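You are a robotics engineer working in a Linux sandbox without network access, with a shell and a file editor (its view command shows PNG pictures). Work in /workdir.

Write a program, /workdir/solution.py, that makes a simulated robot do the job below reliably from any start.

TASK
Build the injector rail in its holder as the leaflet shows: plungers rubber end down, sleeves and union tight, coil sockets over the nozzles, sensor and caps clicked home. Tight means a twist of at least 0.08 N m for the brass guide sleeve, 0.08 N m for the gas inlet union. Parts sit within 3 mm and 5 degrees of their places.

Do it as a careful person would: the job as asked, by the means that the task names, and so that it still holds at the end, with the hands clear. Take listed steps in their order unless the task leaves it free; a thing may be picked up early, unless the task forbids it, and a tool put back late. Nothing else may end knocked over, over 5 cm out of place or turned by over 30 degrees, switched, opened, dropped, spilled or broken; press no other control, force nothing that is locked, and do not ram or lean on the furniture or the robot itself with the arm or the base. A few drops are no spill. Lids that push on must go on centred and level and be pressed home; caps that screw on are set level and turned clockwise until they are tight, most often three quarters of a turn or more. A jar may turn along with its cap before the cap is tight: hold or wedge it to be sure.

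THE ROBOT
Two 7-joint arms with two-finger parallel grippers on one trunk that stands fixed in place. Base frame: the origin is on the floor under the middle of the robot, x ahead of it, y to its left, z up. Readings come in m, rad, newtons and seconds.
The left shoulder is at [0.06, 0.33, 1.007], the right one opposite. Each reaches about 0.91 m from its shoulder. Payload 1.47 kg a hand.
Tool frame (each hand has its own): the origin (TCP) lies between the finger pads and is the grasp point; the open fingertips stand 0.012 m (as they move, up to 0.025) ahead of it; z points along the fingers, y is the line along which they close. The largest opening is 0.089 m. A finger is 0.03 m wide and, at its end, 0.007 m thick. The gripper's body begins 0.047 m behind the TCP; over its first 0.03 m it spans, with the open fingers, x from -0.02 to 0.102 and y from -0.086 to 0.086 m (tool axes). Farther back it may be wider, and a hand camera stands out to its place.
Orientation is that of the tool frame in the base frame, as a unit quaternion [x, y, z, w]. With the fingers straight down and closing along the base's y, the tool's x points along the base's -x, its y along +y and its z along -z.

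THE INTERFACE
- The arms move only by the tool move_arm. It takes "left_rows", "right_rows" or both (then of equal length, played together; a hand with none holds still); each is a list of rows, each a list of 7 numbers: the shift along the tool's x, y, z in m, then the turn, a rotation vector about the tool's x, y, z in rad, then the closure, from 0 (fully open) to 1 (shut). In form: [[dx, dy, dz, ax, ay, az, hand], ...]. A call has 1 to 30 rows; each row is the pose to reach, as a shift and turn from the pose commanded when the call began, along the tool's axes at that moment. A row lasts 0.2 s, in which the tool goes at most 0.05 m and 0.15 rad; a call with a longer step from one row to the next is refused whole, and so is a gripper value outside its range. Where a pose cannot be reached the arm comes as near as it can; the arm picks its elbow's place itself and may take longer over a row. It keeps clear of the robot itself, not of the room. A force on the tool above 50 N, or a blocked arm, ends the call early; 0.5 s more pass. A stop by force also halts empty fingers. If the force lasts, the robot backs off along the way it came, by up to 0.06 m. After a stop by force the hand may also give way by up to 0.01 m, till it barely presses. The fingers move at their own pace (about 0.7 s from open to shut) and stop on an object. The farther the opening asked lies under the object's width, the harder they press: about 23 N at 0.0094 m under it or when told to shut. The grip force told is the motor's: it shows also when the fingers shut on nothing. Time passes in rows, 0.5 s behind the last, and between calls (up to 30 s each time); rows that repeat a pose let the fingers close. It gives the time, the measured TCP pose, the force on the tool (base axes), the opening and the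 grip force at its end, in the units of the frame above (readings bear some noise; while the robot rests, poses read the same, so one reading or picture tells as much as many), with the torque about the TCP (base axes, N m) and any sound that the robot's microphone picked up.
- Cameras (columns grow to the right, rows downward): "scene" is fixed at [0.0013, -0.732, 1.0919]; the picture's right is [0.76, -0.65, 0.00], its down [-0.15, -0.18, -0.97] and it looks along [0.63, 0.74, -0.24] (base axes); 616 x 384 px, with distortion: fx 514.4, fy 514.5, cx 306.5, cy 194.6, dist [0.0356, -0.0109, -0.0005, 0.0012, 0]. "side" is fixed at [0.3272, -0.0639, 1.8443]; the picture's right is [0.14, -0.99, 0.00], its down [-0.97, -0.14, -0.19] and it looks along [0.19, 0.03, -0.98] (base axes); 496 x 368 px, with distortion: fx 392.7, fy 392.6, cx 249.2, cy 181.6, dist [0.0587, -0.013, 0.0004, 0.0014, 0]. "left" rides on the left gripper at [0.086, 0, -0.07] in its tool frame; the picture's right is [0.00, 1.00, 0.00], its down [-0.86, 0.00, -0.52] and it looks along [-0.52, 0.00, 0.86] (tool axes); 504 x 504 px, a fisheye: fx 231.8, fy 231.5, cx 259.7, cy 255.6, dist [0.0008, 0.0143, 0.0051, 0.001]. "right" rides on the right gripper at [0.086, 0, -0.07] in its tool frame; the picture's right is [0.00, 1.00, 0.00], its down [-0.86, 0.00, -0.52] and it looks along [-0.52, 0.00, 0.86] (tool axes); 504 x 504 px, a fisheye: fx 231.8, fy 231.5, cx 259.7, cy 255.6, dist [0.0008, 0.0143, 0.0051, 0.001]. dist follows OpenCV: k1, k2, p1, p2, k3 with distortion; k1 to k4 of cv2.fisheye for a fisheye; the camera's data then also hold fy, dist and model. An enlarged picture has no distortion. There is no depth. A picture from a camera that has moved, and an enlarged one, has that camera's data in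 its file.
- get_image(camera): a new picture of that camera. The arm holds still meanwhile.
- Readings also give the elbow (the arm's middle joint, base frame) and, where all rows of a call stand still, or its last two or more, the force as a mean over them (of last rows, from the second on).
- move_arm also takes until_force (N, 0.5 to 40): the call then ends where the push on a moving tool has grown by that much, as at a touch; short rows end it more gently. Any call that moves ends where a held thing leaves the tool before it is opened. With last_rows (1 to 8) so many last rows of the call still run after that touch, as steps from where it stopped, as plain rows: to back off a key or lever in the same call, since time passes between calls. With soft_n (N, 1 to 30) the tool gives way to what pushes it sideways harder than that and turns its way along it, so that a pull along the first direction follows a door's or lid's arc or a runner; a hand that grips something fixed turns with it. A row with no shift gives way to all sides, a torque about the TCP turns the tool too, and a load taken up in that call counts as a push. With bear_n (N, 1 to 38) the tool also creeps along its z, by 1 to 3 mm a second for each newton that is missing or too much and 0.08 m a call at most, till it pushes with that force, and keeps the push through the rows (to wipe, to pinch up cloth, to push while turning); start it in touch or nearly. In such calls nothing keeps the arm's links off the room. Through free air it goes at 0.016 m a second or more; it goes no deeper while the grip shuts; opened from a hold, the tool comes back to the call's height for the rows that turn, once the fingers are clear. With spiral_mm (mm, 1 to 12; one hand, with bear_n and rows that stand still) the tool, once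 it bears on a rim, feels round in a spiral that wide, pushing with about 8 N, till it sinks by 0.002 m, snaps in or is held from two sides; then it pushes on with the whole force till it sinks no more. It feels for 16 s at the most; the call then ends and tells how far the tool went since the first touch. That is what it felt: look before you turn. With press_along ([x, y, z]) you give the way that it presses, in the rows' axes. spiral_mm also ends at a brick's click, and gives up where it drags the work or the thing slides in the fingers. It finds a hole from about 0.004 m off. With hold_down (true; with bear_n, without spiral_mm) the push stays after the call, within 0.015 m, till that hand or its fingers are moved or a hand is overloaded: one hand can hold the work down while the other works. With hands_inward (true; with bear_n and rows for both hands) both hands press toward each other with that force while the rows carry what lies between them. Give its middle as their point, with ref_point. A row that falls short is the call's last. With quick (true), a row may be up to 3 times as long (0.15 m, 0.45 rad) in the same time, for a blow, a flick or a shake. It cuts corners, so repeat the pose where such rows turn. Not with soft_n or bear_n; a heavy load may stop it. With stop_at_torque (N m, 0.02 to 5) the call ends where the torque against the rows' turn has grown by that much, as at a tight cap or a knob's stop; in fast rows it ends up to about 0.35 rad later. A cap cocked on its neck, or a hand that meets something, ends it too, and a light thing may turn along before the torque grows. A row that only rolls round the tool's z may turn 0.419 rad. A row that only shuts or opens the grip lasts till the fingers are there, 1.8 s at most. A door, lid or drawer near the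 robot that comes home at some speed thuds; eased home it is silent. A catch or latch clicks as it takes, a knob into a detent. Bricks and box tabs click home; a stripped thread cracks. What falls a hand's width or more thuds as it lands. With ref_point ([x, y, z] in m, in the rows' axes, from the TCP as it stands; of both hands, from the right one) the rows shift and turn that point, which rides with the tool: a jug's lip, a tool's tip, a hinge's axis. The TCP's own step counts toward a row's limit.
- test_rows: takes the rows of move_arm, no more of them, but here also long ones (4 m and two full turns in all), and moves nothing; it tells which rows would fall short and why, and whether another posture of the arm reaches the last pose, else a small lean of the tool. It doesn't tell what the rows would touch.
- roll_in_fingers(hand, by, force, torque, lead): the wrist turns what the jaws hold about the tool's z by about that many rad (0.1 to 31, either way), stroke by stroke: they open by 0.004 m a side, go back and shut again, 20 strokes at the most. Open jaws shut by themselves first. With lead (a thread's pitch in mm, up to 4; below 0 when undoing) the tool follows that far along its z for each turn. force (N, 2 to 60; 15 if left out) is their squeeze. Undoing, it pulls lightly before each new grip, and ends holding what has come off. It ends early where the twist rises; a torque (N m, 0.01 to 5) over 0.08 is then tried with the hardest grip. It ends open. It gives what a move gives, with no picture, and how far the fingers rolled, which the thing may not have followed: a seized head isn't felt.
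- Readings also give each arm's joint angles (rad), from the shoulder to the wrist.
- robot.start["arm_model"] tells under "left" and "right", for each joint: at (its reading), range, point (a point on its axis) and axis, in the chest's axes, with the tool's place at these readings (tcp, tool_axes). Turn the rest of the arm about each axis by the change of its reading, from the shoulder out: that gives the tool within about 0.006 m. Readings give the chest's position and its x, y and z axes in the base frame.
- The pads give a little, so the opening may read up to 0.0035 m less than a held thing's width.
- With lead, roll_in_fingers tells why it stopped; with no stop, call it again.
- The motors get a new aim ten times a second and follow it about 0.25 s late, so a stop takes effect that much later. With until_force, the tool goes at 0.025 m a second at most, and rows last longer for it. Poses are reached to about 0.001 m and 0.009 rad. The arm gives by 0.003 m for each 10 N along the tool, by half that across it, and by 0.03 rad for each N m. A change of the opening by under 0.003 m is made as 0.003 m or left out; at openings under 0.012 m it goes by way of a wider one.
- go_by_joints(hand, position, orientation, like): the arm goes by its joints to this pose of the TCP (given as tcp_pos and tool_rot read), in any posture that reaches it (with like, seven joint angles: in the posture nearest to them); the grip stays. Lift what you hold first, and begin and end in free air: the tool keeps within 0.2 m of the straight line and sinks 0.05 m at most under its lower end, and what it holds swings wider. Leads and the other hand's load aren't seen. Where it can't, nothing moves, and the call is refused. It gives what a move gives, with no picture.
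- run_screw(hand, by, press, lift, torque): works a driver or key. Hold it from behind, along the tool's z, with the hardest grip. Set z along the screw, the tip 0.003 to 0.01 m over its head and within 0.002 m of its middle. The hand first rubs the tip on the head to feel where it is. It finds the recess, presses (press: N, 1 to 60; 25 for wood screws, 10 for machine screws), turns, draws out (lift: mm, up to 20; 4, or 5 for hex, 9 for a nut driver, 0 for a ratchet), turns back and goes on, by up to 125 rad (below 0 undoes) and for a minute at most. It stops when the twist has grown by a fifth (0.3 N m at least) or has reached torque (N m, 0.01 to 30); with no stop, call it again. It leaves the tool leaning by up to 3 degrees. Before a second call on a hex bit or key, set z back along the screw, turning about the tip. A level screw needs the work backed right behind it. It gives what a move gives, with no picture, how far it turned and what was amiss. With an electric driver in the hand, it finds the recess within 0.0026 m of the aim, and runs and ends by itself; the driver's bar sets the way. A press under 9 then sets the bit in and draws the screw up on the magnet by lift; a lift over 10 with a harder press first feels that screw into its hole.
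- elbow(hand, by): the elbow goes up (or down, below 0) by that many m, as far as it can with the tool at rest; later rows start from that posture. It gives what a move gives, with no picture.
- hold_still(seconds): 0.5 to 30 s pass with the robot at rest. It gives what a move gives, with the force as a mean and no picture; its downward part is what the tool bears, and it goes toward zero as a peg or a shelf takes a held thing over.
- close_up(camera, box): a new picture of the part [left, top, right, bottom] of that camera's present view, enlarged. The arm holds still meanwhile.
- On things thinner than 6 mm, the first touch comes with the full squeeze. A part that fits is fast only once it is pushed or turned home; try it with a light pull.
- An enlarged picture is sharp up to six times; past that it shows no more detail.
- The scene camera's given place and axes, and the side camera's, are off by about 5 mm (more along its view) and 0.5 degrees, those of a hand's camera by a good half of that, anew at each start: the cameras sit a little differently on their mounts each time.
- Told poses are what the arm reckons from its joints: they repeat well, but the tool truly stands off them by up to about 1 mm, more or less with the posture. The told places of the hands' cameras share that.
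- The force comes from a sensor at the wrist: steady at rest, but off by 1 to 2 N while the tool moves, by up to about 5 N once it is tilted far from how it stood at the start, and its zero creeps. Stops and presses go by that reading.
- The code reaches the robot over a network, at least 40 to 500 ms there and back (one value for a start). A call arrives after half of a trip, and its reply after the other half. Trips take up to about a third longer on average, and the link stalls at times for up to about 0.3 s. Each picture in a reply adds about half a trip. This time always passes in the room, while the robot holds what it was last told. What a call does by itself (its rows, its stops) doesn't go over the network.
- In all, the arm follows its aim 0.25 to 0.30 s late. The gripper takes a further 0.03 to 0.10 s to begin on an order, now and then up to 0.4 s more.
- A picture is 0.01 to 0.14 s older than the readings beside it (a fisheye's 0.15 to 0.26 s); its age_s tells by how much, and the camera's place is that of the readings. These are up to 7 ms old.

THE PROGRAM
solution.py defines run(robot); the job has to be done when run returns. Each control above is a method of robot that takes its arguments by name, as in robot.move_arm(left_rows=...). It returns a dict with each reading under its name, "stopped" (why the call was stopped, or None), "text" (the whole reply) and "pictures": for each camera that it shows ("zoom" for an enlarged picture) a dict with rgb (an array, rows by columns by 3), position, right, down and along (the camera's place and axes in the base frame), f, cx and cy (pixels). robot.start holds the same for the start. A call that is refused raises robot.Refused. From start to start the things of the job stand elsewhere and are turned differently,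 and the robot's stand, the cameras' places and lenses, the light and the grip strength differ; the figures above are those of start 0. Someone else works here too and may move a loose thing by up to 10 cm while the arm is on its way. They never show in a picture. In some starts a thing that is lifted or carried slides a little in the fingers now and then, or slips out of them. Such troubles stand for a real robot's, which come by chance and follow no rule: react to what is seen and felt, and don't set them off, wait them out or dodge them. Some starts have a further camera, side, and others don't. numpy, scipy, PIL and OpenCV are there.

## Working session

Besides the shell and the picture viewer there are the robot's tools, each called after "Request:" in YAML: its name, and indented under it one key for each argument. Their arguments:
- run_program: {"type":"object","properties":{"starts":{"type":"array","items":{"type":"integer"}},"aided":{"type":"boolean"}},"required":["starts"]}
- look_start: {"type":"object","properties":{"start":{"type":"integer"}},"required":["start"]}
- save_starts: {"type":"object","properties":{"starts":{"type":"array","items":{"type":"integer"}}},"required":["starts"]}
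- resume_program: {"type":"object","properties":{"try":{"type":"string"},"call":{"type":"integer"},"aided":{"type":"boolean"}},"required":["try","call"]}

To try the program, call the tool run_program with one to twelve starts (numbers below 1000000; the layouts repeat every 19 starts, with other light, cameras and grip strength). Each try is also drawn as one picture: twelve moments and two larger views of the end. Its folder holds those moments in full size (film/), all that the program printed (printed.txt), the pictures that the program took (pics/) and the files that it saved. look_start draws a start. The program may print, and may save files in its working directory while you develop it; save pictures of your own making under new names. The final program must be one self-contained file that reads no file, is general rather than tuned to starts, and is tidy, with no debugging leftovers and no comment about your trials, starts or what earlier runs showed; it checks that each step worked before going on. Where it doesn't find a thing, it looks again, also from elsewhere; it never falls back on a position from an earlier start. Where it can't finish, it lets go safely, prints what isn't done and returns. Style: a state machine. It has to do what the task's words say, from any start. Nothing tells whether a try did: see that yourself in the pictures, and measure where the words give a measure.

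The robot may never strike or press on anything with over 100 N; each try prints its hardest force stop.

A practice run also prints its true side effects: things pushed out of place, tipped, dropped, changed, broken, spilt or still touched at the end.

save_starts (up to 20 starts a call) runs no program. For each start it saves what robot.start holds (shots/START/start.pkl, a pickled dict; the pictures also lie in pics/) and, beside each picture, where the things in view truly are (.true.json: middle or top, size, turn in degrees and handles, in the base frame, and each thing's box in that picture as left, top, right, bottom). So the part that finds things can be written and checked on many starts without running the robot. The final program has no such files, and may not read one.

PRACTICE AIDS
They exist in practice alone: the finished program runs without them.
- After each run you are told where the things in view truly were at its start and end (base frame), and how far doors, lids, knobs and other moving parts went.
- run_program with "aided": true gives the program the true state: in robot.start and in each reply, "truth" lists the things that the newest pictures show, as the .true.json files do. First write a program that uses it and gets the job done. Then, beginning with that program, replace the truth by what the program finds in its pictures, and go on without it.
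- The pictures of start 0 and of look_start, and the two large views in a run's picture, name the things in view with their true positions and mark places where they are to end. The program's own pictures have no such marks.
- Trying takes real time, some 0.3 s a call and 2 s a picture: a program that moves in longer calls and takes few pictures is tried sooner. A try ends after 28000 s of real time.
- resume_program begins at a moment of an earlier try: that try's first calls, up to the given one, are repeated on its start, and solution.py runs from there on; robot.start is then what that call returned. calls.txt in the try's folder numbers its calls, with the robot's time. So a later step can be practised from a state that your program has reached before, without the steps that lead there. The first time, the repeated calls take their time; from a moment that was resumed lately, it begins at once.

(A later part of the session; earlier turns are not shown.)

```bash
cd /workdir && cat src/e_vision.py src/f_scene.py
```

```text
# ---------------------------------------------------------------- measuring things by their edges

def in_sight(view, points, thing, covers):
    """Which of these points of a thing are in the picture and behind neither the fingers nor another thing."""
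    keep = view.holds(view.project(points), 4)
    covers = [(cover.shape, cover.pose) for cover in covers if cover is not thing
              and np.linalg.norm(cover.middle - thing.middle) < cover.shape.radius + thing.shape.radius + 0.06]
    for shape, pose in [(view.fingers, view.tool), *covers]:
        keep[keep] = ~shape.hides(pose.to_local(points[keep]), pose.to_local(view.pose.p),
                                  0.5 * MM if shape is view.fingers else -0.2 * MM)
    return keep


def edge_marks(view, thing, reach, covers, pivot):
    """For each edge point in sight: the offsets and strengths of the picture's edges across it, its weight,
    how its offset grows with a shift and a turn about the pivot, and the size of a pixel there."""
    camera = view.pose
    points, tangents, lengths = thing.shape.edges_seen(thing.pose.to_local(camera.p))
    points, tangents = thing.pose.to_world(points), tangents @ thing.pose.R.T
    keep = in_sight(view, points, thing, covers)
    if keep.sum() < 8:
        return None
    points, tangents, lengths = points[keep], tangents[keep], lengths[keep]
    pixels, sight = view.project(points), unit(points - camera.p)
    across = np.cross(sight, tangents)
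    weights = lengths * np.linalg.norm(across, axis=1)
    across = unit(across)
    along = unit(view.project(points + 1e-4 * tangents) - pixels)
    normal = np.c_[-along[:, 1], along[:, 0]]
    gain = ((view.project(points + 1e-4 * across) - pixels) * normal).sum(1) / 1e-4
    gain = np.where(np.abs(gain) < 1, 1, gain)

    step = max(0.5, np.median(np.abs(gain)) * 0.1 * MM)
    steps = np.arange(-(count := int(reach * np.median(np.abs(gain)) / step) + 8), count + 1) * step
    lines = pixels[:, None] + steps[:, None] * normal[:, None]
    profile = sum(np.sqrt(cv2.remap(view.rgb, (lines + side * along[:, None]).astype(np.float32), None,
                                    cv2.INTER_LINEAR, borderMode=cv2.BORDER_REPLICATE) + np.float32(4))
                  for side in np.array([-2, 0, 2]) * step) / 3
    kernel = np.arange(-5, 6) * np.exp(-np.arange(-5, 6) ** 2 / 6)
    slope = np.linalg.norm(cv2.filter2D(profile, -1, kernel[None] / kernel[6:].sum()), axis=2)
    before, here, after = slope[:, :-2], slope[:, 1:-1], slope[:, 2:]
    strength = np.where((here > before) & (here >= after), here ** 2 / (here ** 2 + 0.5), 0)
    offsets = steps[1:-1] + step * (after - before) / (2 * np.maximum(2 * here - before - after, 1e-6))
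    best = np.argsort(-strength * np.exp(-(steps[1:-1] / steps[-1]) ** 2), axis=1)[:, :6]
    return (np.take_along_axis(offsets, best, 1) / gain[:, None], np.take_along_axis(strength, best, 1), weights,
            np.c_[across, np.cross(points - pivot, across)], 1 / np.abs(gain))


def fit_edges(thing, views, spread, axes=np.eye(3), reach=4 * MM, covers=(), riders=()):
    """Moves a thing, with any that ride on it, onto their edges in the views. spread tells how far it may shift
    and turn along the axes. Gives the fitted thing and the share of the edges that the pictures show."""
    expected, thing = thing, Thing(thing.kind, thing.pose)
    freedoms = np.kron(np.eye(2), axes) * np.maximum(spread, 1e-6)
    share = 0.0
    for blurs in ((reach / 4, reach / 6, reach / 9), (0.5 * MM, 0.4 * MM, 0.3 * MM), (0.25 * MM,) * 4):
        group = [thing, *(Thing(rider.kind, thing.pose @ expected.pose.inverse() @ rider.pose) for rider in riders)]
        marks = [edge_marks(view, member, reach, [*covers, *group], thing.middle) for view in views for member in group]
        marks = [mark for mark in marks if mark is not None]
        if not marks:
            return thing, 0.0
        offsets, strength, lengths, rates, pixel = (np.concatenate(column) for column in zip(*marks))
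        weights = lengths * min(1 / (2 * MM), 30 * len(views) ** 0.5 / lengths.sum())

        def support(change, blur):
            misses = offsets - (change @ rates.T)[..., None]
            return strength * np.exp(-0.5 * misses ** 2 / (blur ** 2 + (0.5 * pixel[:, None]) ** 2))

        change = np.zeros(6)
        if reach > 2 * MM:
            loosest = np.argsort(spread[:3])[1:]
            trials = grid(*[np.linspace(-0.75, 0.75, 9) * reach] * 2) @ np.c_[axes.T[loosest], np.zeros((2, 3))]
            change = trials[np.argmax(support(trials, reach / 8).max(2) @ lengths)]
        strayed = np.linalg.solve(freedoms, np.r_[thing.middle - expected.middle,
                                                  turn_vector(thing.pose.R @ expected.pose.R.T)])
        for blur in np.repeat(blurs, 3):
            pulls = support(change, blur)
            total = pulls.sum(1)
            aims = (pulls * offsets).sum(1) / (total + 1e-9)
            scaled = rates @ freedoms
            trust = scaled.T * weights * total / (total + 0.15) / (0.3 * MM) ** 2
            change = freedoms @ np.linalg.solve(trust @ scaled + np.eye(6), trust @ aims - strayed)
        thing.pose = thing.pose.turned(turn(change[3:]), thing.middle).shifted(change[:3])
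        share = support(change, 0.4 * MM).max(1) @ lengths / lengths.sum()
        reach = 1.5 * MM
    return thing, float(share)


def foot_likeness(view, thing, height, covers):
    """How much the end face at this height looks like the foot, from -1 to 1. A plunger's rubber is dark, where
    steel is lighter or mirrors the green bench; a cap's hole is darker than the ring round it."""
    tints, samples = view.tints(), []
    for radii in ((2, 3, 4), (6.5, 7, 7.5))[:1 + (thing.kind is CAP)]:
        points = thing.pose.to_world(np.vstack([ring(radius, height / MM, corners=10) for radius in radii]) * MM)
        columns, rows = np.round(view.project(points[in_sight(view, points, thing, covers)])).astype(int).T
        if len(rows) < 10:
            return 0.0
        samples.append(np.median(tints[rows, columns], 0))
    redness, _, brightness = samples[0] - (samples[1] if thing.kind is CAP else view.bench_among(tints))
    darkness = -brightness - 0.3 if thing.kind is CAP else 1.5 * min(redness, 0.25) - brightness - 1
    return float(np.clip(darkness / 0.4, -1, 1))


def right_way_round(thing, views, covers):
    """A thing's pose, turned end for end if it is a plunger or a cap whose foot shows at its other end."""
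    length, against = thing.shape.corners[:, 2].max(), 0.0
    for view in views if thing.kind in (PLUNGER, CAP) else ():
        eye = thing.pose.to_local(view.pose.p)
        height, side = (length, 1) if eye[2] > length / 2 else (0.0, -1)
        facing = side * unit(eye - UP * height)[2]
        if facing > 0.25:
            against += side * facing * foot_likeness(view, thing, height, covers)
    return thing.pose @ Pose(UP * length, turn(EX * np.pi)) if against > 0 else thing.pose


# ---------------------------------------------------------------- finding things by their colours

MAP_CORNER, MAP_PITCH, MAP_SIZE = np.array([0.2, -0.7, 0.0]), 2 * MM, (420, 700)
SIGHT_RANGE = 0.48


def colour_map(views, colours, height):
    """How much the views agree on these colours at this height, over the whole bench."""
    total, weight = np.zeros((2, *MAP_SIZE[::-1]), np.float32)
    for view in views:
        likeness = view.likeness[[COLOUR_INDEX[colour] for colour in colours]].max(0)
        seen = view.from_above((likeness.astype(np.int16) + 150).astype(np.uint8), MAP_CORNER + UP * height,
                               MAP_PITCH, MAP_SIZE, cv2.INTER_NEAREST)
        reach = np.sqrt(max(SIGHT_RANGE ** 2 - (view.pose.p[2] - height) ** 2, 0))
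        below = np.round((view.pose.p - MAP_CORNER)[:2] / MAP_PITCH).astype(int)
        near = cv2.circle(np.zeros_like(seen), below.tolist(), int(reach / MAP_PITCH), 1, -1) * (seen > 0)
        total += (seen - np.float32(150)) * near
        weight += near
    return total / (weight + 0.2) / 100


def map_points(rows, columns):
    return MAP_CORNER + np.c_[columns, rows, np.zeros(len(rows))] * MAP_PITCH


def colour_agreement(shape, pose, shifts, views):
    """For each shift of the pose: how much colour the shape accounts for, and how well it agrees, from -1 to 1."""
    points, normals, colours = (column[::max(1, len(shape.skin[0]) // 400)] for column in shape.skin)
    index, shiny = np.array([COLOUR_INDEX[colour] for colour in colours]), np.isin(colours, SHINY)
    points, normals = pose.to_world(points), normals @ pose.R.T
    total, weight = np.zeros((2, len(shifts)))
    for view in views:
        sight = unit(view.pose.p - points)
        facing = (sight * normals).sum(1)
        mirrors_bench = 2 * facing * normals[:, 2] < sight[:, 2]
        seen = (facing > 0) & ~(shiny & mirrors_bench)
        pixels = view.project(points[seen] + shifts[:, None])
        inside = view.holds(pixels)
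        columns, rows = np.moveaxis(np.where(inside[..., None], pixels + 0.5, 0).astype(int), -1, 0)
        total += (view.likeness[index[seen], rows, columns] * inside) @ facing[seen] / 100
        weight += inside @ facing[seen]
    return total, total / (weight + 1)


def match_colours(shape, starts, views, free=False):
    """From the best of the starts, moves a shape until its colours fit best: level, or freely in all ways.
    Gives how much colour it accounts for, how well it agrees, and its pose."""
    stride, swing, best = max(3 * MM, shape.radius / 12), np.pi / 18 * (1 + free), (-np.inf,)
    steps = grid(*[(-1, 0, 1)] * 3) if free else grid(np.arange(-2, 3), np.arange(-2, 3), [0])
    turns = np.vstack([np.zeros(3), np.eye(3), -np.eye(3)]) if free else np.outer((0, -1, 1) if len(starts) > 1 else [0], UP)
    while stride > MM:
        before = best[0]
        for pose in starts:
            total, agreement = colour_agreement(shape, pose, steps * stride, views)
            i = np.argmax(total)
            if total[i] > best[0] + 1e-6:
                best = total[i], agreement[i], pose.shifted(steps[i] * stride)
        if best[0] < before + 0.02 * abs(best[0]) + 1:
            stride, swing = stride / 2, swing / 2
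        starts = [best[2].turned(turn(axis * swing), best[2].to_world(shape.middle)) for axis in turns]
    return best


def views_of(points, views, most):
    """The nearest views that show one of these points."""
    showing = [view for view in views if view.holds(view.project(points), 8).any()]
    return sorted(showing, key=lambda view: np.linalg.norm(view.pose.p - points.mean(0)))[:most]


# ---------------------------------------------------------------- what is where

ON_A_FLOOR = np.array([5 * MM, 5 * MM, 0.7 * MM, 0.003, 0.003, 0.2])
IN_A_SEAT = np.array([1 * MM, 1 * MM, 2 * MM, 0.02, 0.02, 0.2])
IN_ANY_POSE = np.array([4 * MM, 4 * MM, 4 * MM, 0.15, 0.15, 0.2])
DOUBTFUL, LIKELY, SURE = 0.1, 0.2, 0.33
EDGES_BY_CHANCE = 0.35


def upright_prism(mask, z0, z1):
    """The convex outline of a mask over the bench, as a solid between two heights."""
    hull = cv2.approxPolyDP(cv2.convexHull(cv2.findNonZero(mask.astype(np.uint8))), 2, True)[:, 0]
    return Solid(*(map_points(hull[:, 1], hull[:, 0]) / MM + UP * z for z in (z0, z1)))


class Scene:
    """The bench with the things on it. Its top is at z = 0."""

    def __init__(self):
        self.things = []
        self.bench = None
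        self.seats = [Seat(step, place, self) for step in STEPS for place in step.places]

    def all(self, kind):
        return [thing for thing in self.things if thing.kind is kind]

    def missing(self):
        return [kind for kind in KINDS if len(self.all(kind)) < kind.count]

    def built(self):
        """The parts that are home, the rail first."""
        return [seat.part for seat in self.seats if seat.part]

    def loose(self):
        return [thing for thing in self.things if thing.kind in (RAIL, *SMALL_PARTS) and thing not in self.built()]

    def outline_bench(self, views):
        agreement = colour_map(views, ["bench"], 0.0)
        top = cv2.morphologyEx((agreement > 0.5).astype(np.uint8), cv2.MORPH_OPEN, np.ones((9, 9)))
        self.bench = Shape(bench=[upright_prism(top, -1000, 1000)])

    def find_leaflet(self, views):
        """The leaflet is the broadest white on the bench; its foot is the straight edge that faces the robot."""
        agreement = colour_map(views, ["steel"], 0.0)
        rows, columns = np.nonzero(agreement > 0.2)
        paper = np.zeros(agreement.shape, np.uint8)
        paper[rows, columns] = self.bench.distance(map_points(rows, columns)) < 0
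        paper = cv2.morphologyEx(cv2.morphologyEx(paper, cv2.MORPH_CLOSE, np.ones((5, 5))), cv2.MORPH_OPEN, np.ones((5, 5)))
        count, labels, sizes, _ = cv2.connectedComponentsWithStats(paper)
        if count < 2 or sizes[1:, cv2.CC_STAT_AREA].max() * MAP_PITCH ** 2 < 0.012:
            return
        paper = labels == 1 + np.argmax(sizes[1:, cv2.CC_STAT_AREA])
        rows = np.flatnonzero(paper.any(1))
        front = paper[rows].argmax(1)
        apart = len(rows) // 3
        slope = np.median((front[apart:] - front[:-apart]) / apart)
        offset = np.median(front - slope * rows)
        ends = rows[np.abs(front - slope * rows - offset) < 3][[0, -1]]
        right, left = map_points(ends, slope * ends + offset)
        guess = Thing(LEAFLET, Pose((left + right) / 2, turn(UP * heading(right - left))))
        self.add(fit_edges(guess, views, ON_A_FLOOR, reach=12 * MM)[0], views)

    def outline_clutter(self, views):
        """Adds whatever large things the views have left unexplained, to keep clear of."""
        agreement = colour_map(views, ["bench"], 10 * MM)
        other = cv2.morphologyEx((agreement < -0.2).astype(np.uint8), cv2.MORPH_CLOSE, np.ones((5, 5)))
        count, labels = cv2.connectedComponents(cv2.morphologyEx(other, cv2.MORPH_OPEN, np.ones((27, 27))))
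        for label in range(1, count):
            spread = other & cv2.dilate((labels == label).astype(np.uint8), np.ones((25, 25)))
            self.add(Thing(Kind("clutter", 0, Shape(spacing=5, steel=[upright_prism(spread, 0, 25)])), Pose()), views)

    def add(self, thing, views):
        self.things.append(thing)
        for view in views:
            view.explain(thing)

    def explain(self, views):
        """Blanks what the views show of known things and of the room round the bench."""
        for view in views:
            pixels = grid(*(np.arange(2, size, 4) for size in view.size[::-1]))[:, ::-1].astype(float)
            beyond = (self.bench.distance(view.on_bench(pixels)) > -4 * MM).reshape(-1, (view.size[0] + 1) // 4)
            view.likeness[:, cv2.resize(beyond.astype(np.uint8), tuple(view.size)) > 0] = 0
            for thing in self.things:
                view.explain(thing)

    def forget_moved(self, views):
        """Drops the loose things in whose place the views show something else."""
        for thing in self.loose() + self.all(BLOCK):
            showing = [view for view in views if view.holds(view.project(thing.pose.to_world(thing.shape.corners))).all()]
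            if len(showing) > 1 and colour_agreement(thing.shape, thing.pose, np.zeros((1, 3)), showing)[1][0] < -0.4:
                self.things.remove(thing)

    def floor(self, kind, rest, spot):
        """The height on which a part would rest at a spot."""
        floors = [0.0]
        for thing in self.things if kind in SMALL_PARTS else ():
            x, y, _ = np.abs(thing.pose.to_local(spot)) / MM
            if thing.kind is BLOCK and x < 90 and y < 26:
                slim = kind in (PLUNGER, SENSOR) and abs(rest.axis[2]) > 0.9
                in_hole = slim and np.hypot(np.subtract(BLOCK_HOLES, x), y).min() < 7
                floors.append(BLOCK_HOLE_FLOOR + 2 * (kind is SENSOR) if in_hole else BLOCK_HEIGHT)
            elif thing.kind is RAIL and x < 120 and y < 17:
                floors.append(round(thing.pose.p[2] / MM) + RAIL_HEIGHT)
            elif thing.kind is HOLDER and x < 150 and y < 31.2:
                floors.append(HOLDER_FLOOR)
        return max(floors) * MM

    @staticmethod
    def hints(kind, rest, views):
        """Spots at which the views show a kind's colours, at the height that they have in this rest."""
        points, normals, colours = kind.shape.skin
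        top = normals @ rest.R[2] > 0.4
        points = rest.to_world(points[top])
        width = points[:, :2].std(0).mean() / MAP_PITCH
        spots = []
        for lift in (0, 9 * MM) if kind is PLUNGER and rest is kind.rests[0] else (0,):
            agreement = colour_map(views, set(colours[top]), points[:, 2].mean() + lift)
            smooth = cv2.GaussianBlur(np.maximum(agreement, 0), (0, 0), 0.6 * width)
            peaks = (smooth == cv2.dilate(smooth, np.ones((2 * int(width) + 3,) * 2))) & (smooth > 0.2)
            coloured = map_points(*np.nonzero(agreement > 0.5))
            for spot in map_points(*np.nonzero(peaks))[np.argsort(-smooth[peaks])[:2 * kind.count + 2]]:
                for _ in range(0 if kind in SMALL_PARTS else 4):
                    spot = np.vstack([spot, coloured[np.linalg.norm(coloured - spot, axis=1) < kind.shape.radius]]).mean(0)
                if all(np.linalg.norm(spot - other) > 5 * MM for other in spots):
                    spots.append(spot)
        return spots

    def guesses(self, kind, views):
        """Poses in which a kind's colours fit the views, with how much they account for; the best first."""
        guesses = []
        for rest in kind.rests:
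            for spot in self.hints(kind, rest, views):
                near = views_of(spot + rest.to_world(kind.shape.corners), views, 6 if kind in SMALL_PARTS else 12)
                around = np.c_[grid(*[(-7 * MM, 0, 7 * MM)] * 2), np.zeros(9)] + spot
                yaws = [0.0] if kind.turned and abs(rest.axis[2]) > 0.9 else np.arange(18) * np.pi / 9
                for floor in {self.floor(kind, rest, point) for point in around}:
                    starts = [Pose(spot + UP * floor, turn(UP * yaw)) @ rest for yaw in yaws]
                    total, agreement, pose = match_colours(kind.shape, starts, near)
                    if agreement > 0.2:
                        guesses.append((total, Thing(kind, pose), rest, floor, near))
        return sorted(guesses, key=lambda guess: -guess[0])

    def exposure(self, thing, views):
        """How much of a thing the views show together, up to 1."""
        points = thing.pose.to_world(thing.shape.cloud[::20])
        return min(1.0, sum(in_sight(view, points, thing, self.things).mean() for view in views))

    def fitted(self, guess, views, spread):
        """How sure it is that the views show a guess, and the guess moved onto its edges."""
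        thing, share = fit_edges(guess, views[:5], spread, reach=7 * MM + guess.shape.radius / 60, covers=self.things)
        agreement = colour_agreement(thing.shape, thing.pose, np.zeros((1, 3)), views)[1][0]
        return share * max(agreement, 0) ** 0.5 * self.exposure(thing, views), thing

    def finds_at_rest(self, kind, views):
        """Fitted things of a kind that rest on something level, each with how sure it is."""
        finds = []
        for total, guess, rest, floor, near in self.guesses(kind, views):
            if any(sureness > 0.3 and total < 0.75 * other_total and np.linalg.norm(other.middle - guess.middle) < 0.015
                   for sureness, other, other_total in finds):
                continue
            ways = 1 if kind.turned and abs(rest.axis[2]) > 0.9 else 4 if kind is COIL else 2
            for _ in range(ways):
                guess.pose = guess.pose.turned(turn(UP * 2 * np.pi / ways), guess.middle)
                sureness, thing = self.fitted(guess, near, ON_A_FLOOR)
                if abs(self.floor(kind, rest, thing.middle) - floor) < MM:
                    finds.append((sureness, thing, total))
        return [find[:2] for find in finds]

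    def finds_anyhow(self, kind, views):
        """Fitted things of a kind in any pose and at any height, for a part that has fallen onto something."""
        shape, heights = kind.shape, np.arange(6, 95, 8) * MM
        width = np.ptp(shape.corners, axis=0).min() / MAP_PITCH / 3
        maps = np.array([cv2.GaussianBlur(colour_map(views, set(shape.colours), height), (0, 0), width)
                         for height in heights])
        layer, row, column = np.unravel_index(np.argmax(maps), maps.shape)
        if maps.max() < 0.15:
            return []
        spot = map_points([row], [column])[0]
        coloured = map_points(*np.nonzero(maps[layer] > 0.6 * maps.max()))
        for _ in range(4):
            spot = coloured[np.linalg.norm(coloured - spot, axis=1) < shape.radius].mean(0)
        spot[2] = heights[layer] - (RAIL_HEIGHT / 2 * MM if kind is RAIL else 0)
        angles = grid(np.arange(12) * 30, np.arange(5) * 45, [0] if kind.turned else np.arange(4) * 90)
        turns = Rotation.from_euler("ZYZ", angles[(angles[:, 1] % 180 > 0) | (angles[:, 2] == 0)], True).as_matrix()
        starts = [Pose(spot - axes @ shape.middle, axes) for axes in turns]
        shifts = grid(*[(-5 * MM, 0, 5 * MM)] * 3)
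        starts.sort(key=lambda start: -colour_agreement(shape, start, shifts, views)[0].max())
        finds = [self.fitted(Thing(kind, match_colours(shape, [start], views, free=True)[2]), views, IN_ANY_POSE)
                 for start in starts[:24]]
        finds = [self.fitted(thing, views, IN_ANY_POSE) for _, thing in sorted(finds, key=lambda find: -find[0])[:5]]
        return [(0.9 * sureness, thing) for sureness, thing in finds if thing.bottom > -2 * MM]

    def finds_on_rail(self, kind, views):
        """Steel does not stand out from the rail by its colour. So a steel part that stands in an open seat or
        lies on top of the rail is sought by its edges alone."""
        rail = self.seats[0].part
        if not rail or kind not in (PLUNGER, UNION):
            return []
        standing = [seat.pose @ Pose(UP * seat.slack) for seat in self.seats if seat.kind is kind and not seat.part]
        lying = [rail.pose @ Pose(np.array([x, y, RAIL_HEIGHT]) * MM, turn(UP * yaw)) @ kind.rests[1]
                 for x, y, yaw in grid(np.arange(-115, 116, 10), (-10, 0, 10), np.arange(17) * 2 * np.pi / 17)]
        fits = [fit_edges(guess, near, ON_A_FLOOR, reach=7 * MM, covers=self.things)
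                for guess in (Thing(kind, pose) for pose in lying)
                if (near := views_of(guess.middle[None], views, 2)) and not self.overlaps(guess)]
        guesses = [Thing(kind, pose) for pose in standing] + [fit[0] for fit in sorted(fits, key=lambda fit: -fit[1])[:20]]
        fits = [fit_edges(guess, views, IN_ANY_POSE / 2, covers=self.things) for guess in guesses]
        return [(share * self.exposure(thing, views) - EDGES_BY_CHANCE, thing) for thing, share in fits]

    def search(self, views, kinds, least=LIKELY, anyhow=False):
        """Adds the missing things of these kinds that the explained views show at least so surely.
        Gives the places of finds that are less sure."""
        doubts = []
        for kind in (kind for kind in kinds if kind in self.missing()):
            finds = self.finds_at_rest(kind, views)
            if anyhow and not any(sureness > 0.55 for sureness, _ in finds):
                finds += self.finds_anyhow(kind, views) + self.finds_on_rail(kind, views)
            for sureness, thing in sorted(finds, key=lambda find: -find[0]):
                if sureness > least and kind in self.missing() and not self.overlaps(thing):
                    thing.pose = right_way_round(thing, views_of(thing.middle[None], views, 6), self.things)
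                    self.add(thing, views)
                elif sureness > DOUBTFUL:
                    doubts.append(thing.middle)
        return doubts

    def overlaps(self, thing):
        core = thing.middle + 0.7 * (thing.pose.to_world(thing.shape.cloud[::7]) - thing.middle)
        return any(other.shape.distance(other.pose.to_local(core)).min() < -MM for other in self.things
                   if other.kind is not BLOCK or thing.kind not in (PLUNGER, SENSOR))

    def blockers(self, shape, pose, margin, besides=()):
        """The things that come within a margin of a shape at this pose."""
        corners = pose.to_world(shape.corners)
        low, high = corners.min(0) - margin, corners.max(0) + margin
        for thing in self.things:
            if thing not in besides and np.linalg.norm(thing.middle - np.clip(thing.middle, low, high)) < thing.shape.radius:
                points = thing.pose.to_world(thing.shape.cloud)
                points = points[((points > low) & (points < high)).all(1)]
                if len(points) and shape.distance(pose.to_local(points)).min() < margin:
                    yield thing

    def fits(self, shape, pose, margin, besides=(), above_bench=0.8 * MM):
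        return (pose.to_world(shape.corners)[:, 2].min() > above_bench
                and not any(self.blockers(shape, pose, margin, besides)))

    def hand_fits(self, arm, tool, opening, margin, besides=(), above_bench=0.8 * MM):
        wrist = Pose(arm.posture(tool.p, tool.R)[3])
        return (self.fits(hand_shape(opening), tool, margin, besides, above_bench)
                and self.fits(WRIST, wrist, 10 * MM, above_bench=10 * MM))

    def has_room(self, shape, pose, moving):
        """Whether a shape would rest well within the bench and clear of all but the thing that is being moved."""
        return (self.bench.distance(pose.to_world(shape.corners)).max() < -0.02
                and not any(self.blockers(shape, pose, 0.02, [moving])))

    def free_spots(self, besides):
        """Spots on the near part of the bench, each with the room that there is round it."""
        spots = grid(np.arange(0.3, 0.7, 0.02), np.arange(-0.5, 0.51, 0.02), [0.0])
        room = -self.bench.distance(spots)
        for thing in self.things:
            if thing not in besides:
                points = thing.pose.to_world(thing.shape.cloud[::9])[:, :2]
                room = np.minimum(room, cKDTree(points).query(spots[:, :2])[0])
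        return spots, room
```

```bash
cd /workdir && cat src/g_planner.py
```

```text
# ---------------------------------------------------------------- planning how to move a part

LEANS = np.radians([0, 10, -10, 20, -20, 25, -25, 30, -30, 35, -35, 40, -40, 45, 50, 55, 60, 65, 70])
PAD_HALF_WIDTH, BITE = 15 * MM, 6 * MM
# The lean, offset, skew and bite of grips: the usual ones, and those that are left for a part in a tight corner.
STANCES = np.vstack([grid(LEANS, [0], [0], [BITE]),
                     grid(np.radians([0, 5, -5, 10, -10]), (-0.45, 0.45, -0.75, 0.75), [0], [BITE]),
                     grid(np.radians([0, 15, -15, 30, -30, 45, 60]), [0], (-0.2, 0.2, -0.4, 0.4), [BITE])])
ODD_STANCES = grid(LEANS, (0, -0.5, 0.5, -0.85, 0.85), (0, -0.25, 0.25, -0.5, 0.5, -0.7, 0.7), (BITE, 2.5 * MM))
HAND_MARGIN, STANDOFF, HOVER = 1.8 * MM, 35 * MM, 16 * MM
UPRIGHT = np.radians(10)


@dataclass
class Grip:
    """A way to hold a part: which of its jaws, with the tool at this yaw, leaning with the camera up (or down),
    with the pads offset toward their edge (at 1), turned from the jaws by a skew that shutting takes out,
    and reaching under them by the bite."""
    hand: Arm
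    jaws: int
    yaw: float
    lean: float = 0.0
    offset: float = 0.0
    skew: float = 0.0
    bite: float = BITE
    opening: float = 0.0
    cost: float = 0.0

    def width(self, thing):
        """What the fingers have to span, which is more where they are not square to the thing."""
        closing, width, _ = thing.kind.jaws[self.jaws]
        slope = 0.0 if closing is None else abs(thing.pose.R[2] @ closing)
        return width + (max(slope - 0.12, 0) + abs(self.skew)) * 2 * PAD_HALF_WIDTH

    @property
    def plain(self):
        return not self.offset and not self.skew

    def tool(self, thing):
        """Puts the pads' lowest corner under the middle of the jaws, and turns the yaw to suit the thing."""
        closing, width, middle = thing.kind.jaws[self.jaws]
        yaw = min(grip_yaws(thing, closing, self.yaw), key=lambda yaw: -np.cos(yaw - self.yaw), default=self.yaw)
        yaw += self.skew
        contact = thing.pose.to_world(middle)
        drop = np.clip(contact[2] - max(thing.bottom, 0) - 2.4 * MM, 2 * MM, self.bite)
        slope, side = np.tan(abs(self.lean)) + 1e-6, 1 if self.lean >= 0 else -1
        ahead, behind = min(drop / slope, 2 * PAD_HALF_WIDTH), drop * slope
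        aside = side * (ahead - behind) / 2 + self.offset * (ahead + behind) / 2
        axes = tool_axes(yaw) @ turn(EY * self.lean)
        corner = (-side * PAD_HALF_WIDTH, 0, finger_tip(width) - MM)
        return Pose(contact - UP * drop + level(yaw) * aside - axes @ corner, axes)


@dataclass
class Transfer:
    """Takes a thing with a grip and brings it to a goal: its seat, or a spot on the bench on the way there."""
    thing: Thing
    grip: Grip
    goal: Pose
    tool_at_goal: Pose
    seat: Seat = None


def grip_yaws(thing, closing, first=0.0):
    """The yaws of the tool at which the fingers close level along a direction of the thing."""
    if closing is None and abs(thing.pose.axis[2]) > np.cos(UPRIGHT):
        return first + np.arange(24) * np.pi / 12
    if closing is None:
        return heading(thing.pose.axis) + np.array([0, np.pi])
    direction = thing.pose.R @ closing
    return heading(direction) + np.array([-0.5, 0.5]) * np.pi if abs(direction[2]) < 0.6 else np.array([])


def quarter_turns_left(thing):
    return int(np.ceil((thing.tilt - UPRIGHT) / np.radians(115)))


def spot_before(seat):
    """Where a part is best set down on its way to a seat."""
    return np.array([min(seat.pose.p[0] - 0.13, 0.47), 0.7 * seat.pose.p[1], 0])


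def strain_under(hand, tools, lift):
    """The strain of a hand at these tool poses and a little over them."""
    places, axes = np.array([tool.p for tool in tools]), np.array([tool.R for tool in tools])
    return (hand.strain(places, axes) + hand.strain(places + UP * lift, axes)) / 2


class Planner:
    """Finds the first transfer of the shortest chain of them that gets a part to its seat."""

    def __init__(self, scene, hands):
        self.scene, self.hands = scene, hands
        self.banned = []
        self.moving = self.spots = self.room = None

    def next_transfer(self, seats):
        """A transfer toward filling one of these seats, which are all for the same kind; None if there is none."""
        loose = self.scene.loose()
        parts = sorted((thing for thing in loose if thing.kind is seats[0].kind),
                       key=lambda part: min(np.linalg.norm(part.middle - hand.pose.p) for hand in self.hands))
        for seat in seats:
            for thing in self.scene.blockers(seat.kind.shape, seat.pose, 3 * MM):
                if seat.holds(thing) and (transfer := self.chain(thing, [seat], 0)):
                    return transfer
                in_the_way = thing in loose and thing.kind is not RAIL and not (thing in parts and len(seats) == 1)
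                if in_the_way and not seat.covered and (transfer := self.put_aside(thing, seat)):
                    return transfer
        parts = [part for part in parts if not any(seat.covered and seat.holds(part) for seat in seats)]
        for relays in range(4):
            for part in parts:
                if transfer := self.chain(part, seats, relays):
                    return transfer
        for part in parts:
            for thing in self.scene.blockers(part.shape, part.pose, 50 * MM, [part]):
                if thing in loose and (transfer := self.put_aside(thing, seats[0])):
                    return transfer
        return next(filter(None, (self.rescue(part, seats[0]) for part in parts)), None)

    def begin(self, thing):
        self.moving = thing
        self.spots, self.room = self.scene.free_spots([thing])

    def chain(self, part, seats, relays):
        self.begin(part)
        return self.first_link(part, seats, relays)

    def put_aside(self, thing, seat):
        self.begin(thing)
        return next(self.relays(thing, seat, raising=False), None)

    def rescue(self, thing, seat):
        """A transfer by any grip at all that gets a thing out of a tight corner."""
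        self.begin(thing)
        for grip, tool in self.grips(thing, lambda _: 0.0, ODD_STANCES):
            for transfer in self.put_downs(thing, grip, tool, np.eye(3), spot_before(seat), anyhow=True):
                return transfer
        return None

    def first_link(self, thing, seats, relays):
        """The first transfer of a chain that has so many relays, or None."""
        if relays == 0:
            return self.to_seat(thing, seats)
        turns = quarter_turns_left(thing)
        nearest = min(seats, key=lambda seat: np.linalg.norm(seat.pose.p - thing.middle))
        for raising in [True] * (0 < turns <= relays) + [False] * (turns < relays):
            for transfer in self.relays(thing, nearest, raising):
                if self.first_link(Thing(thing.kind, transfer.goal).settled(), seats, relays - 1):
                    return transfer
        return None

    def is_banned(self, hand, tool):
        return any(hand is other and np.linalg.norm(tool.p - pose.p) < 0.02
                   and np.linalg.norm(turn_vector(tool.R.T @ pose.R)) < 0.3 for other, pose in self.banned)

    def opening_for(self, grip, thing, tool):
        """How wide the fingers can be round a thing, coming from above; None if there is no room."""
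        width = grip.width(thing)
        local = (tool.inverse() @ thing.pose).to_world(thing.shape.cloud)
        if self.is_banned(grip.hand, tool) or hand_shape(width + 3 * MM).distance(local).min() < 0.7 * MM:
            return None
        for play in (14 * MM, 8 * MM, 4.5 * MM):
            if all(self.scene.hand_fits(grip.hand, tool.shifted(UP * lift), opening, HAND_MARGIN, [self.moving])
                   for lift, opening in ((0, width + play), (0, width), (15 * MM, width + play))):
                return width + play
        return None

    def grips(self, thing, penalty, stances=STANCES):
        """The grips that the hands reach and have room for, the easiest first; penalty adds to their cost."""
        options = []
        for hand in self.hands:
            grips = [Grip(hand, jaws, yaw, *stance) for jaws, (closing, _, _) in enumerate(thing.kind.jaws)
                     for yaw in grip_yaws(thing, closing) for stance in stances]
            all_round = thing.kind.turned and abs(thing.pose.axis[2]) > np.cos(UPRIGHT)
            grips = [grip for grip in grips if penalty(grip) < np.inf and not (all_round and grip.skew)]
            if grips and np.linalg.norm(thing.middle - hand.shoulder) < 0.93:
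                tools, here = [grip.tool(thing) for grip in grips], hand.pose
                for grip, tool, strain in zip(grips, tools, strain_under(hand, tools, STANDOFF)):
                    awkward = ((thing.kind.jaws[grip.jaws][0] is UP) + 0.1 * grip.jaws + 0.6 * abs(grip.lean)
                               + 2.2 * abs(grip.offset) + 6 * abs(grip.skew) + (grip.bite < BITE))
                    detour = np.linalg.norm(tool.p - here.p) + 0.05 * np.linalg.norm(turn_vector(tool.R.T @ here.R))
                    grip.cost = strain + awkward + detour + penalty(grip)
                    options.append((grip, tool))
        tight = []
        for grip, tool in sorted((pair for pair in options if pair[0].cost < np.inf), key=lambda pair: pair[0].cost):
            grip.opening = self.opening_for(grip, thing, tool)
            if grip.opening and grip.opening < grip.width(thing) + 7 * MM:
                tight.append((grip, tool))
            elif grip.opening:
                yield grip, tool
        yield from tight

    def seatings(self, hand, thing, seats, hold):
        """The ways in which a hand reaches the seats with a thing held so, as (cost, seat, tool); the easiest first."""
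        spins = np.arange(24) * np.pi / 12 if thing.kind.turned else [0]
        ways = [(seat, seat.pose @ Pose(R=turn(UP * spin)) @ hold.inverse()) for seat in seats for spin in spins]
        strains = strain_under(hand, [tool for _, tool in ways], seats[0].depth + HOVER)
        start = thing.pose @ hold.inverse()
        return sorted(((strain + 2 * np.linalg.norm(tool.p - hand.shoulder) + 0.1 * np.linalg.norm(turn_vector(tool.R.T @ start.R)),
                        seat, tool) for (seat, tool), strain in zip(ways, strains) if strain < np.inf), key=lambda way: way[0])

    def to_seat(self, thing, seats):
        """A transfer straight to a seat, with the fingers pointing down."""
        if thing.tilt > UPRIGHT:
            return None
        easiest, usable = {}, range(2 if thing.kind is COIL and seats[0].holds(thing) else 1)
        for hand in self.hands:
            grips = [Grip(hand, jaws, yaw) for jaws in usable for yaw in grip_yaws(thing, thing.kind.jaws[jaws][0])]
            holds = [grip.tool(thing).inverse() @ thing.pose for grip in grips[:1 if thing.kind.turned else None]]
            costs = [way[0] for hold in holds for way in self.seatings(hand, thing, seats, hold)]
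            easiest[hand] = min(costs, default=np.inf)

        def penalty(grip):
            return np.inf if grip.lean or not grip.plain or grip.jaws not in usable else easiest[grip.hand]

        for grip, tool in self.grips(thing, penalty):
            hold = tool.inverse() @ thing.pose
            for _, seat, there in self.seatings(grip.hand, thing, seats, hold) if easiest[grip.hand] < np.inf else ():
                if (not self.is_banned(grip.hand, there)
                        and self.scene.hand_fits(grip.hand, there, grip.width(thing) + 7 * MM, MM, [self.moving])):
                    return Transfer(thing, grip, there @ hold, there, seat)
            if thing.kind.turned:
                easiest[grip.hand] = np.inf
        return None

    def raised(self, thing, tool):
        """The turns about the closing direction that bring a held thing a quarter turn nearer to upright.
        The rail, and a slim part on its head, are only tilted until they will tip over by themselves."""
        if thing.kind is RAIL:
            return [turn(0.6 * turn_vector(shortest_turn(thing.pose.axis, UP)))]
        if abs(tool.R[:, 1] @ thing.pose.axis) > 0.2:
            return []
        if quarter_turns_left(thing) > 1:
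            return [turn(tool.R[:, 1] * side * (0.5 if thing.kind in (CAP, COIL) else 0.3) * np.pi) for side in (1, -1)]
        return [shortest_turn(thing.pose.axis, UP)]

    def put_downs(self, thing, grip, tool, swing, near, anyhow=False):
        """For each yaw, a transfer to the best free spot, with the thing swung; the easiest first.
        Unless it is to go down anyhow, it must not fall far from the fingers."""
        thing_there = Thing(thing.kind, thing.pose.turned(swing, thing.middle))
        shift = -thing_there.middle * (1, 1, 0) - UP * thing_there.bottom
        pose, tool = thing_there.pose.shifted(shift), tool.turned(swing, thing.middle).shifted(shift)
        lowest = tool.to_world(hand_shape(grip.width(thing)).corners)[:, 2].min()
        fall = max(0.0, 1.2 * MM - lowest)
        too_far = fall > {CAP: 10 * MM, COIL: 4 * MM}.get(thing.kind, 0.3 * MM)
        if (too_far or -tool.axis[2] < np.cos(LEANS[-1] + 0.03)) and not anyhow:
            return
        roomy = self.room > min(thing.shape.radius + 25 * MM, 0.06)
        spots = self.spots[roomy] + UP * fall
        detour = (2 * np.linalg.norm(spots - near, axis=1) + 0.7 * np.linalg.norm(spots - thing.middle, axis=1)
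                  - 8 * np.minimum(self.room[roomy] - thing.shape.radius, 0.06))
        options = []
        for yaw in np.arange(-6, 6) * np.pi / 6:
            spin = turn(UP * yaw)
            costs = detour + 0.08 * abs(yaw) + grip.hand.strain(spots + spin @ tool.p, spin @ tool.R)
            order = np.argsort(costs)[:np.isfinite(costs).sum()]
            if len(order):
                options.append((costs[order[0]], [Pose(spots[i], spin) for i in order[:40:4]]))
        for _, places in sorted(options, key=lambda option: option[0]):
            for place in places:
                there = place @ tool
                if (not self.is_banned(grip.hand, there) and self.scene.has_room(thing.shape, place @ pose, self.moving)
                        and self.scene.hand_fits(grip.hand, there, grip.width(thing) + 14 * MM, 8 * MM, [self.moving])):
                    yield Transfer(thing, grip, place @ pose, there)
                    break

    def relays(self, thing, seat, raising):
        """Transfers to spots on the bench before a seat, which raise the thing or keep its tilt."""
        def penalty(grip):
            if not raising:
                return 0.0
            lean = abs(grip.lean)
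            return np.inf if lean < least_lean or not grip.plain else 1.2 * abs(lean - best_lean) - 0.6 * lean

        least_lean, best_lean = np.radians({RAIL: (0, 0), CAP: (62, 70)}.get(thing.kind, (22, 45)))
        served = set()
        for grip, tool in self.grips(thing, penalty):
            for swing in () if grip.hand in served else self.raised(thing, tool) if raising else [np.eye(3)]:
                for transfer in islice(self.put_downs(thing, grip, tool, swing, spot_before(seat)), 3 if thing.kind.turned else 12):
                    served.add(grip.hand)
                    yield transfer
            if len(served) == len(self.hands):
                return
```

```bash
cd /workdir && cat src/h_hand.py
```

```text
# ---------------------------------------------------------------- what a hand can do

CLEARANCES, DETOURS, TRAVEL_MARGIN = (0.065, 0.09, 0.115, 0.16), (0, 0.06, 0.15, 0.25), 12 * MM
FAINT, SEEN, WELL_SEEN = 0.2, 0.45, 0.72
IN_THE_FINGERS = np.array([1 * MM, 0.4 * MM, 1.5 * MM, 0.008, 0.04, 0.01])
BOLTED = np.array([2 * MM, 2 * MM, 1 * MM, 0.001, 0.001, 0.004])
PARK = (0.3, 0.52, 0.32, 1.3, 0, 0)
# Where the left hand goes to see its half of the bench: x, y, z, yaw and the lean about x and y. The right mirrors it.
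SURVEY = (
    (0.40, 0.12, 0.28, 0.5, 0, 0), (0.55, 0.06, 0.28, 0.1, 0, 0), (0.62, 0.12, 0.28, 0.3, 0, -0.15),
    (0.68, 0.32, 0.28, 0.4, 0, -0.15), (0.64, 0.44, 0.28, 0.9, 0, 0), (0.45, 0.42, 0.28, 0.8, 0, 0),
    (0.46, 0.42, 0.24, 1.9, 0.35, 0), (0.42, 0.40, 0.28, 3.0, 0, 0), (0.55, 0.42, 0.28, 4.4, 0, 0),
    (0.50, 0.22, 0.24, 4.6, -0.35, 0), (0.42, 0.14, 0.28, 3.4, 0, 0), (0.45, 0.25, 0.24, 2.0, 0, 0.3),
    (0.52, 0.28, 0.28, 0.8, 0, 0))


class NoWay(Setback):
    """A hand cannot get to a goal."""


class Lost(Setback):
    """A part is not where it was."""

    def __init__(self, thing, how):
        super().__init__(f"a {thing.kind.name} {how}")
        self.thing = thing


class Slipped(Lost):
    """A part has left the fingers."""


class Hand(Arm):
    """An arm at work in the scene, with its camera and the load that it holds."""

    def __init__(self, robot, hand, readings, scene):
        super().__init__(robot, hand, readings)
        self.scene, self.eye = scene, Eye(self, robot.start["pictures"][hand])
        self.load = self.hold = self.load_width = None
        self.sounds = ""

    def call(self, control, **arguments):
        reply = super().call(control, **arguments)
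        self.sounds += reply.get("heard") or ""
        if self.load:
            self.load.pose = self.pose @ self.hold
            if self.width < 0.6 * self.load_width:
                dropped, self.load = self.load, None
                raise Slipped(dropped, "slipped out of the fingers")
        return reply

    # ------------------------------------------------------------ moving through free air

    def go(self, *goals):
        step = 0.03 if self.load else 0.045
        reply = self.follow(self.route(goals), step)
        if not reply["stopped"] and not self.is_at(goals[-1]) and np.linalg.norm(self.pose.p - goals[-1].p) < 0.02:
            reply = self.follow(self.route(goals[-1:]), step)
        if reply["stopped"] or not self.is_at(goals[-1]):
            raise Setback(f"the {self.hand} hand did not get to its goal: {reply['stopped'] or 'out of reach'}")

    def lowest(self, tool):
        """The height of the lowest point of the hand and its load at a tool pose."""
        corners = hand_shape(self.width).corners
        if self.load:
            corners = np.vstack([corners, self.hold.to_world(self.load.shape.corners)])
        return tool.to_world(corners)[:, 2].min()

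    def raised(self, tool, clearance):
        """The pose over a tool pose that is so far clear of the bench, drawn in as far as the arm needs it."""
        tool = tool.shifted(UP * max(0.0, clearance - self.lowest(tool)))
        while self.posture(tool.p, tool.R)[0] < 0.005:
            tool = tool.shifted(unit((self.shoulder - tool.p) * (1, 1, 0)) * 3 * MM)
        return tool

    def clears(self, tool, margin=TRAVEL_MARGIN):
        return (self.scene.hand_fits(self, tool, self.width, margin, [self.load])
                and (not self.load or self.scene.fits(self.load.shape, tool @ self.hold, margin, [self.load])))

    def drawn_in(self, tool, distance, clearance):
        """A pose nearer to the robot, where the leaflet is out of the way; the nearer, the less it leans."""
        yaw, lean = yaw_and_lean(tool.R)
        place = tool.p - EX * np.clip(tool.p[0] - 0.4, 0, distance)
        return self.raised(Pose(place, tool_axes(yaw, lean * (1 - distance / DETOURS[-1]))), clearance)

    def way_to(self, goal):
        """The corners of a way up, across and down to a goal that is clear and that the joints allow, or None."""
        for detour in DETOURS:
            for clearance in CLEARANCES:
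                up, over = (self.raised(pose, clearance) for pose in (self.pose, goal))
                corners = [up, *(self.drawn_in(end, detour, clearance) for end in (up, over) if detour), over, goal]
                across = [up, *between(up, self.route(corners[:-1])[1:], 0.025)]
                if all(self.lowest(pose) > 0.8 * CLEARANCES[0] and self.clears(pose) for pose in across):
                    if self.can_follow(self.route(corners)):
                        return corners
                    break
        return None

    def hub(self, tool):
        """The pose high over the bench's near side that leads to a tool pose, with the fingers down."""
        foot = self.shoulder * (1, 1, 0)
        outward = unit(np.array([max(tool.p[0], 0.5), tool.p[1], 0]) - foot)
        return Pose(foot + 0.42 * outward + 0.25 * UP, tool_axes(yaw_and_lean(tool.R)[0]))

    def swing_to(self, station):
        """Gets well clear of the bench, then goes by the joints to a station as high, which untwists the arm."""
        if self.lowest(self.pose) < CLEARANCES[-1]:
            hub = self.hub(self.pose)
            if corners := self.way_to(hub):
                self.go(*corners)
            else:
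                self.feel(self.raised(self.pose, CLEARANCES[-1]), Pose(hub.p, self.pose.R), force=8, step=5 * MM)
        if self.lowest(self.pose) < CLEARANCES[-2]:
            raise NoWay(f"the {self.hand} hand cannot get clear of the bench")
        self.go_by_joints(station)

    def travel(self, goal):
        """Goes to a goal; where there is no way from here, from a fresh posture."""
        here = self.pose
        if np.linalg.norm((goal.p - here.p)[:2]) < 8 * MM and np.linalg.norm(turn_vector(here.R.T @ goal.R)) < 0.2:
            return self.go(goal)
        corners = self.way_to(goal)
        if not corners:
            self.swing_to(self.hub(goal))
            corners = self.way_to(goal)
        if not corners:
            raise NoWay(f"the {self.hand} hand finds no free way")
        return self.go(*corners)

    def station(self, x, y, z, yaw, lean_x, lean_y):
        return Pose((x, y * self.side, z), tool_axes(yaw * self.side, (lean_x * self.side, lean_y, 0)))

    def park(self):
        """Goes to the side of the bench and untwists the arm."""
        station = self.station(*PARK)
        if not self.is_at(station) and (corners := self.way_to(station)):
            self.go(*corners)
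        if self.twist > 0.3 or not self.is_at(station):
            self.swing_to(station)

    def rise(self, height):
        """Goes straight up, as far as the arm reaches."""
        self.follow([self.pose.shifted(UP * max(height, 0))], 0.015)

    # ------------------------------------------------------------ touching

    def feel(self, *goals, force, step=4 * MM):
        """Moves gently through the goals and tells whether a touch has ended the move."""
        return bool(self.follow(goals, step, until_force=force)["stopped"])

    def spiral(self, force):
        """Feels round for the hole on whose rim the load bears, and pushes the load in."""
        self.call("move_arm", **self.rows([self.pose] * 3), bear_n=force, spiral_mm=3.5)

    def grasp(self, thing, grip):
        """Shuts the fingers, which centre the thing and square it."""
        closing, width, middle = thing.kind.jaws[grip.jaws]
        self.set_opening(0.0)
        if not width - 2.5 * MM < self.width < grip.width(thing) + (8 if thing.askew else 2.5) * MM:
            self.set_opening(grip.opening)
            raise Lost(thing, "is not between the fingers")
        hold = self.pose.inverse() @ thing.pose
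        if (thing.askew or grip.skew) and self.width < width + MM:
            across = EY - hold.axis * hold.axis[1] if closing is None else hold.R @ closing
            hold = hold.turned(shortest_turn(across, EY * np.sign(across[1])), hold.to_world(middle))
        self.hold = hold.shifted(-EY * hold.to_world(middle)[1])
        self.load, self.load_width = thing, self.width

    def release(self, play):
        self.load = None
        self.set_opening(self.load_width + play)
        if abs(self.pose.R[2, 1]) > 0.5:
            self.follow([self.pose @ Pose(-UP * STANDOFF)], 5 * MM)

    # ------------------------------------------------------------ looking

    def survey(self, shift):
        views = []
        for station in SURVEY:
            self.go(self.station(*station).shifted(shift))
            views.append(self.eye.wide_view())
        return views

    def views_round(self, spot, radius):
        """Pictures of the bench round a spot, from three sides or as near to them as the hand gets."""
        inward, views = unit((self.shoulder - spot) * (1, 1, 0)), []
        for swing in (-1.3, 0, 1.3):
            tools = [Pose(spot * (1, 1, 0) + UP * 0.2 + inward * back, tool_axes(heading(inward) + swing))
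                     for back in (*np.arange(0, 0.4, 0.02), -0.05, -0.1, -0.15)]
            for tool in islice((tool for tool in tools if self.strain(tool.p, tool.R) < 1 and self.clears(tool)), 1):
                with suppress(NoWay):
                    self.travel(tool)
                    views.append(self.eye.close_view(spot, radius))
        return views

    def look_at(self, thing, border=10 * MM):
        return self.eye.close_view(thing.middle, thing.shape.radius + border)

    def measure(self, thing, views, spread=None, starts=None, axes=np.eye(3), reach=5 * MM):
        """Updates a thing's pose from the best of the starts, if the views show it; tells whether they do."""
        if spread is None:
            spread = IN_ANY_POSE / 2 if thing.askew else ON_A_FLOOR
        covers, best, best_share = [other for other in self.scene.things if other is not thing], None, 0.0
        for start in starts or [thing.pose]:
            fitted, share = fit_edges(Thing(thing.kind, start), views, spread, axes, reach, covers)
            if share > best_share + 0.05:
                best, best_share = fitted, share
            if best_share > WELL_SEEN:
                break
        if best_share > SEEN:
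            thing.pose = best.pose
        return best_share > SEEN

    def turn_round(self, thing, views):
        """Corrects a thing that was taken the wrong way round, and tells whether it was."""
        before, thing.pose = thing.pose, right_way_round(thing, views, self.scene.things)
        return thing.pose is not before

    def measure_load(self, views):
        """Finds how the load sits in the fingers, where it may have slid or swung; tells whether it is seen."""
        tool, load = self.pose, self.load
        pads = tool.to_world(UP * (finger_tip(self.width) - 8 * MM))
        starts = [load.pose.turned(turn(tool.R[:, 1] * swing), pads).shifted(tool.axis * slide * MM)
                  for swing in (0, 0.2, -0.2) for slide in (0, 6, -6, 12)]
        seen = self.measure(load, views, IN_THE_FINGERS, starts, tool.R, 4 * MM)
        self.hold = tool.inverse() @ load.pose
        return seen

    def measure_work(self, views):
        """Updates where the holder and all that is built in it stand, as this hand sees them."""
        work = [*self.scene.built(), *self.scene.all(HOLDER)]
        riders = [part for part in work[1:-1] if views_of(part.pose.to_world(part.shape.corners), views, 1)]
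        covers = [thing for thing in self.scene.things if thing not in (work[0], *riders)]
        fitted, share = fit_edges(work[0], views, BOLTED, reach=5 * MM, covers=covers, riders=riders)
        motion = fitted.pose @ work[0].pose.inverse()
        seen = share > (FAINT if fitted.kind is HOLDER else SEEN)
        for thing in work if seen else ():
            thing.pose = motion @ thing.pose
        return seen
```

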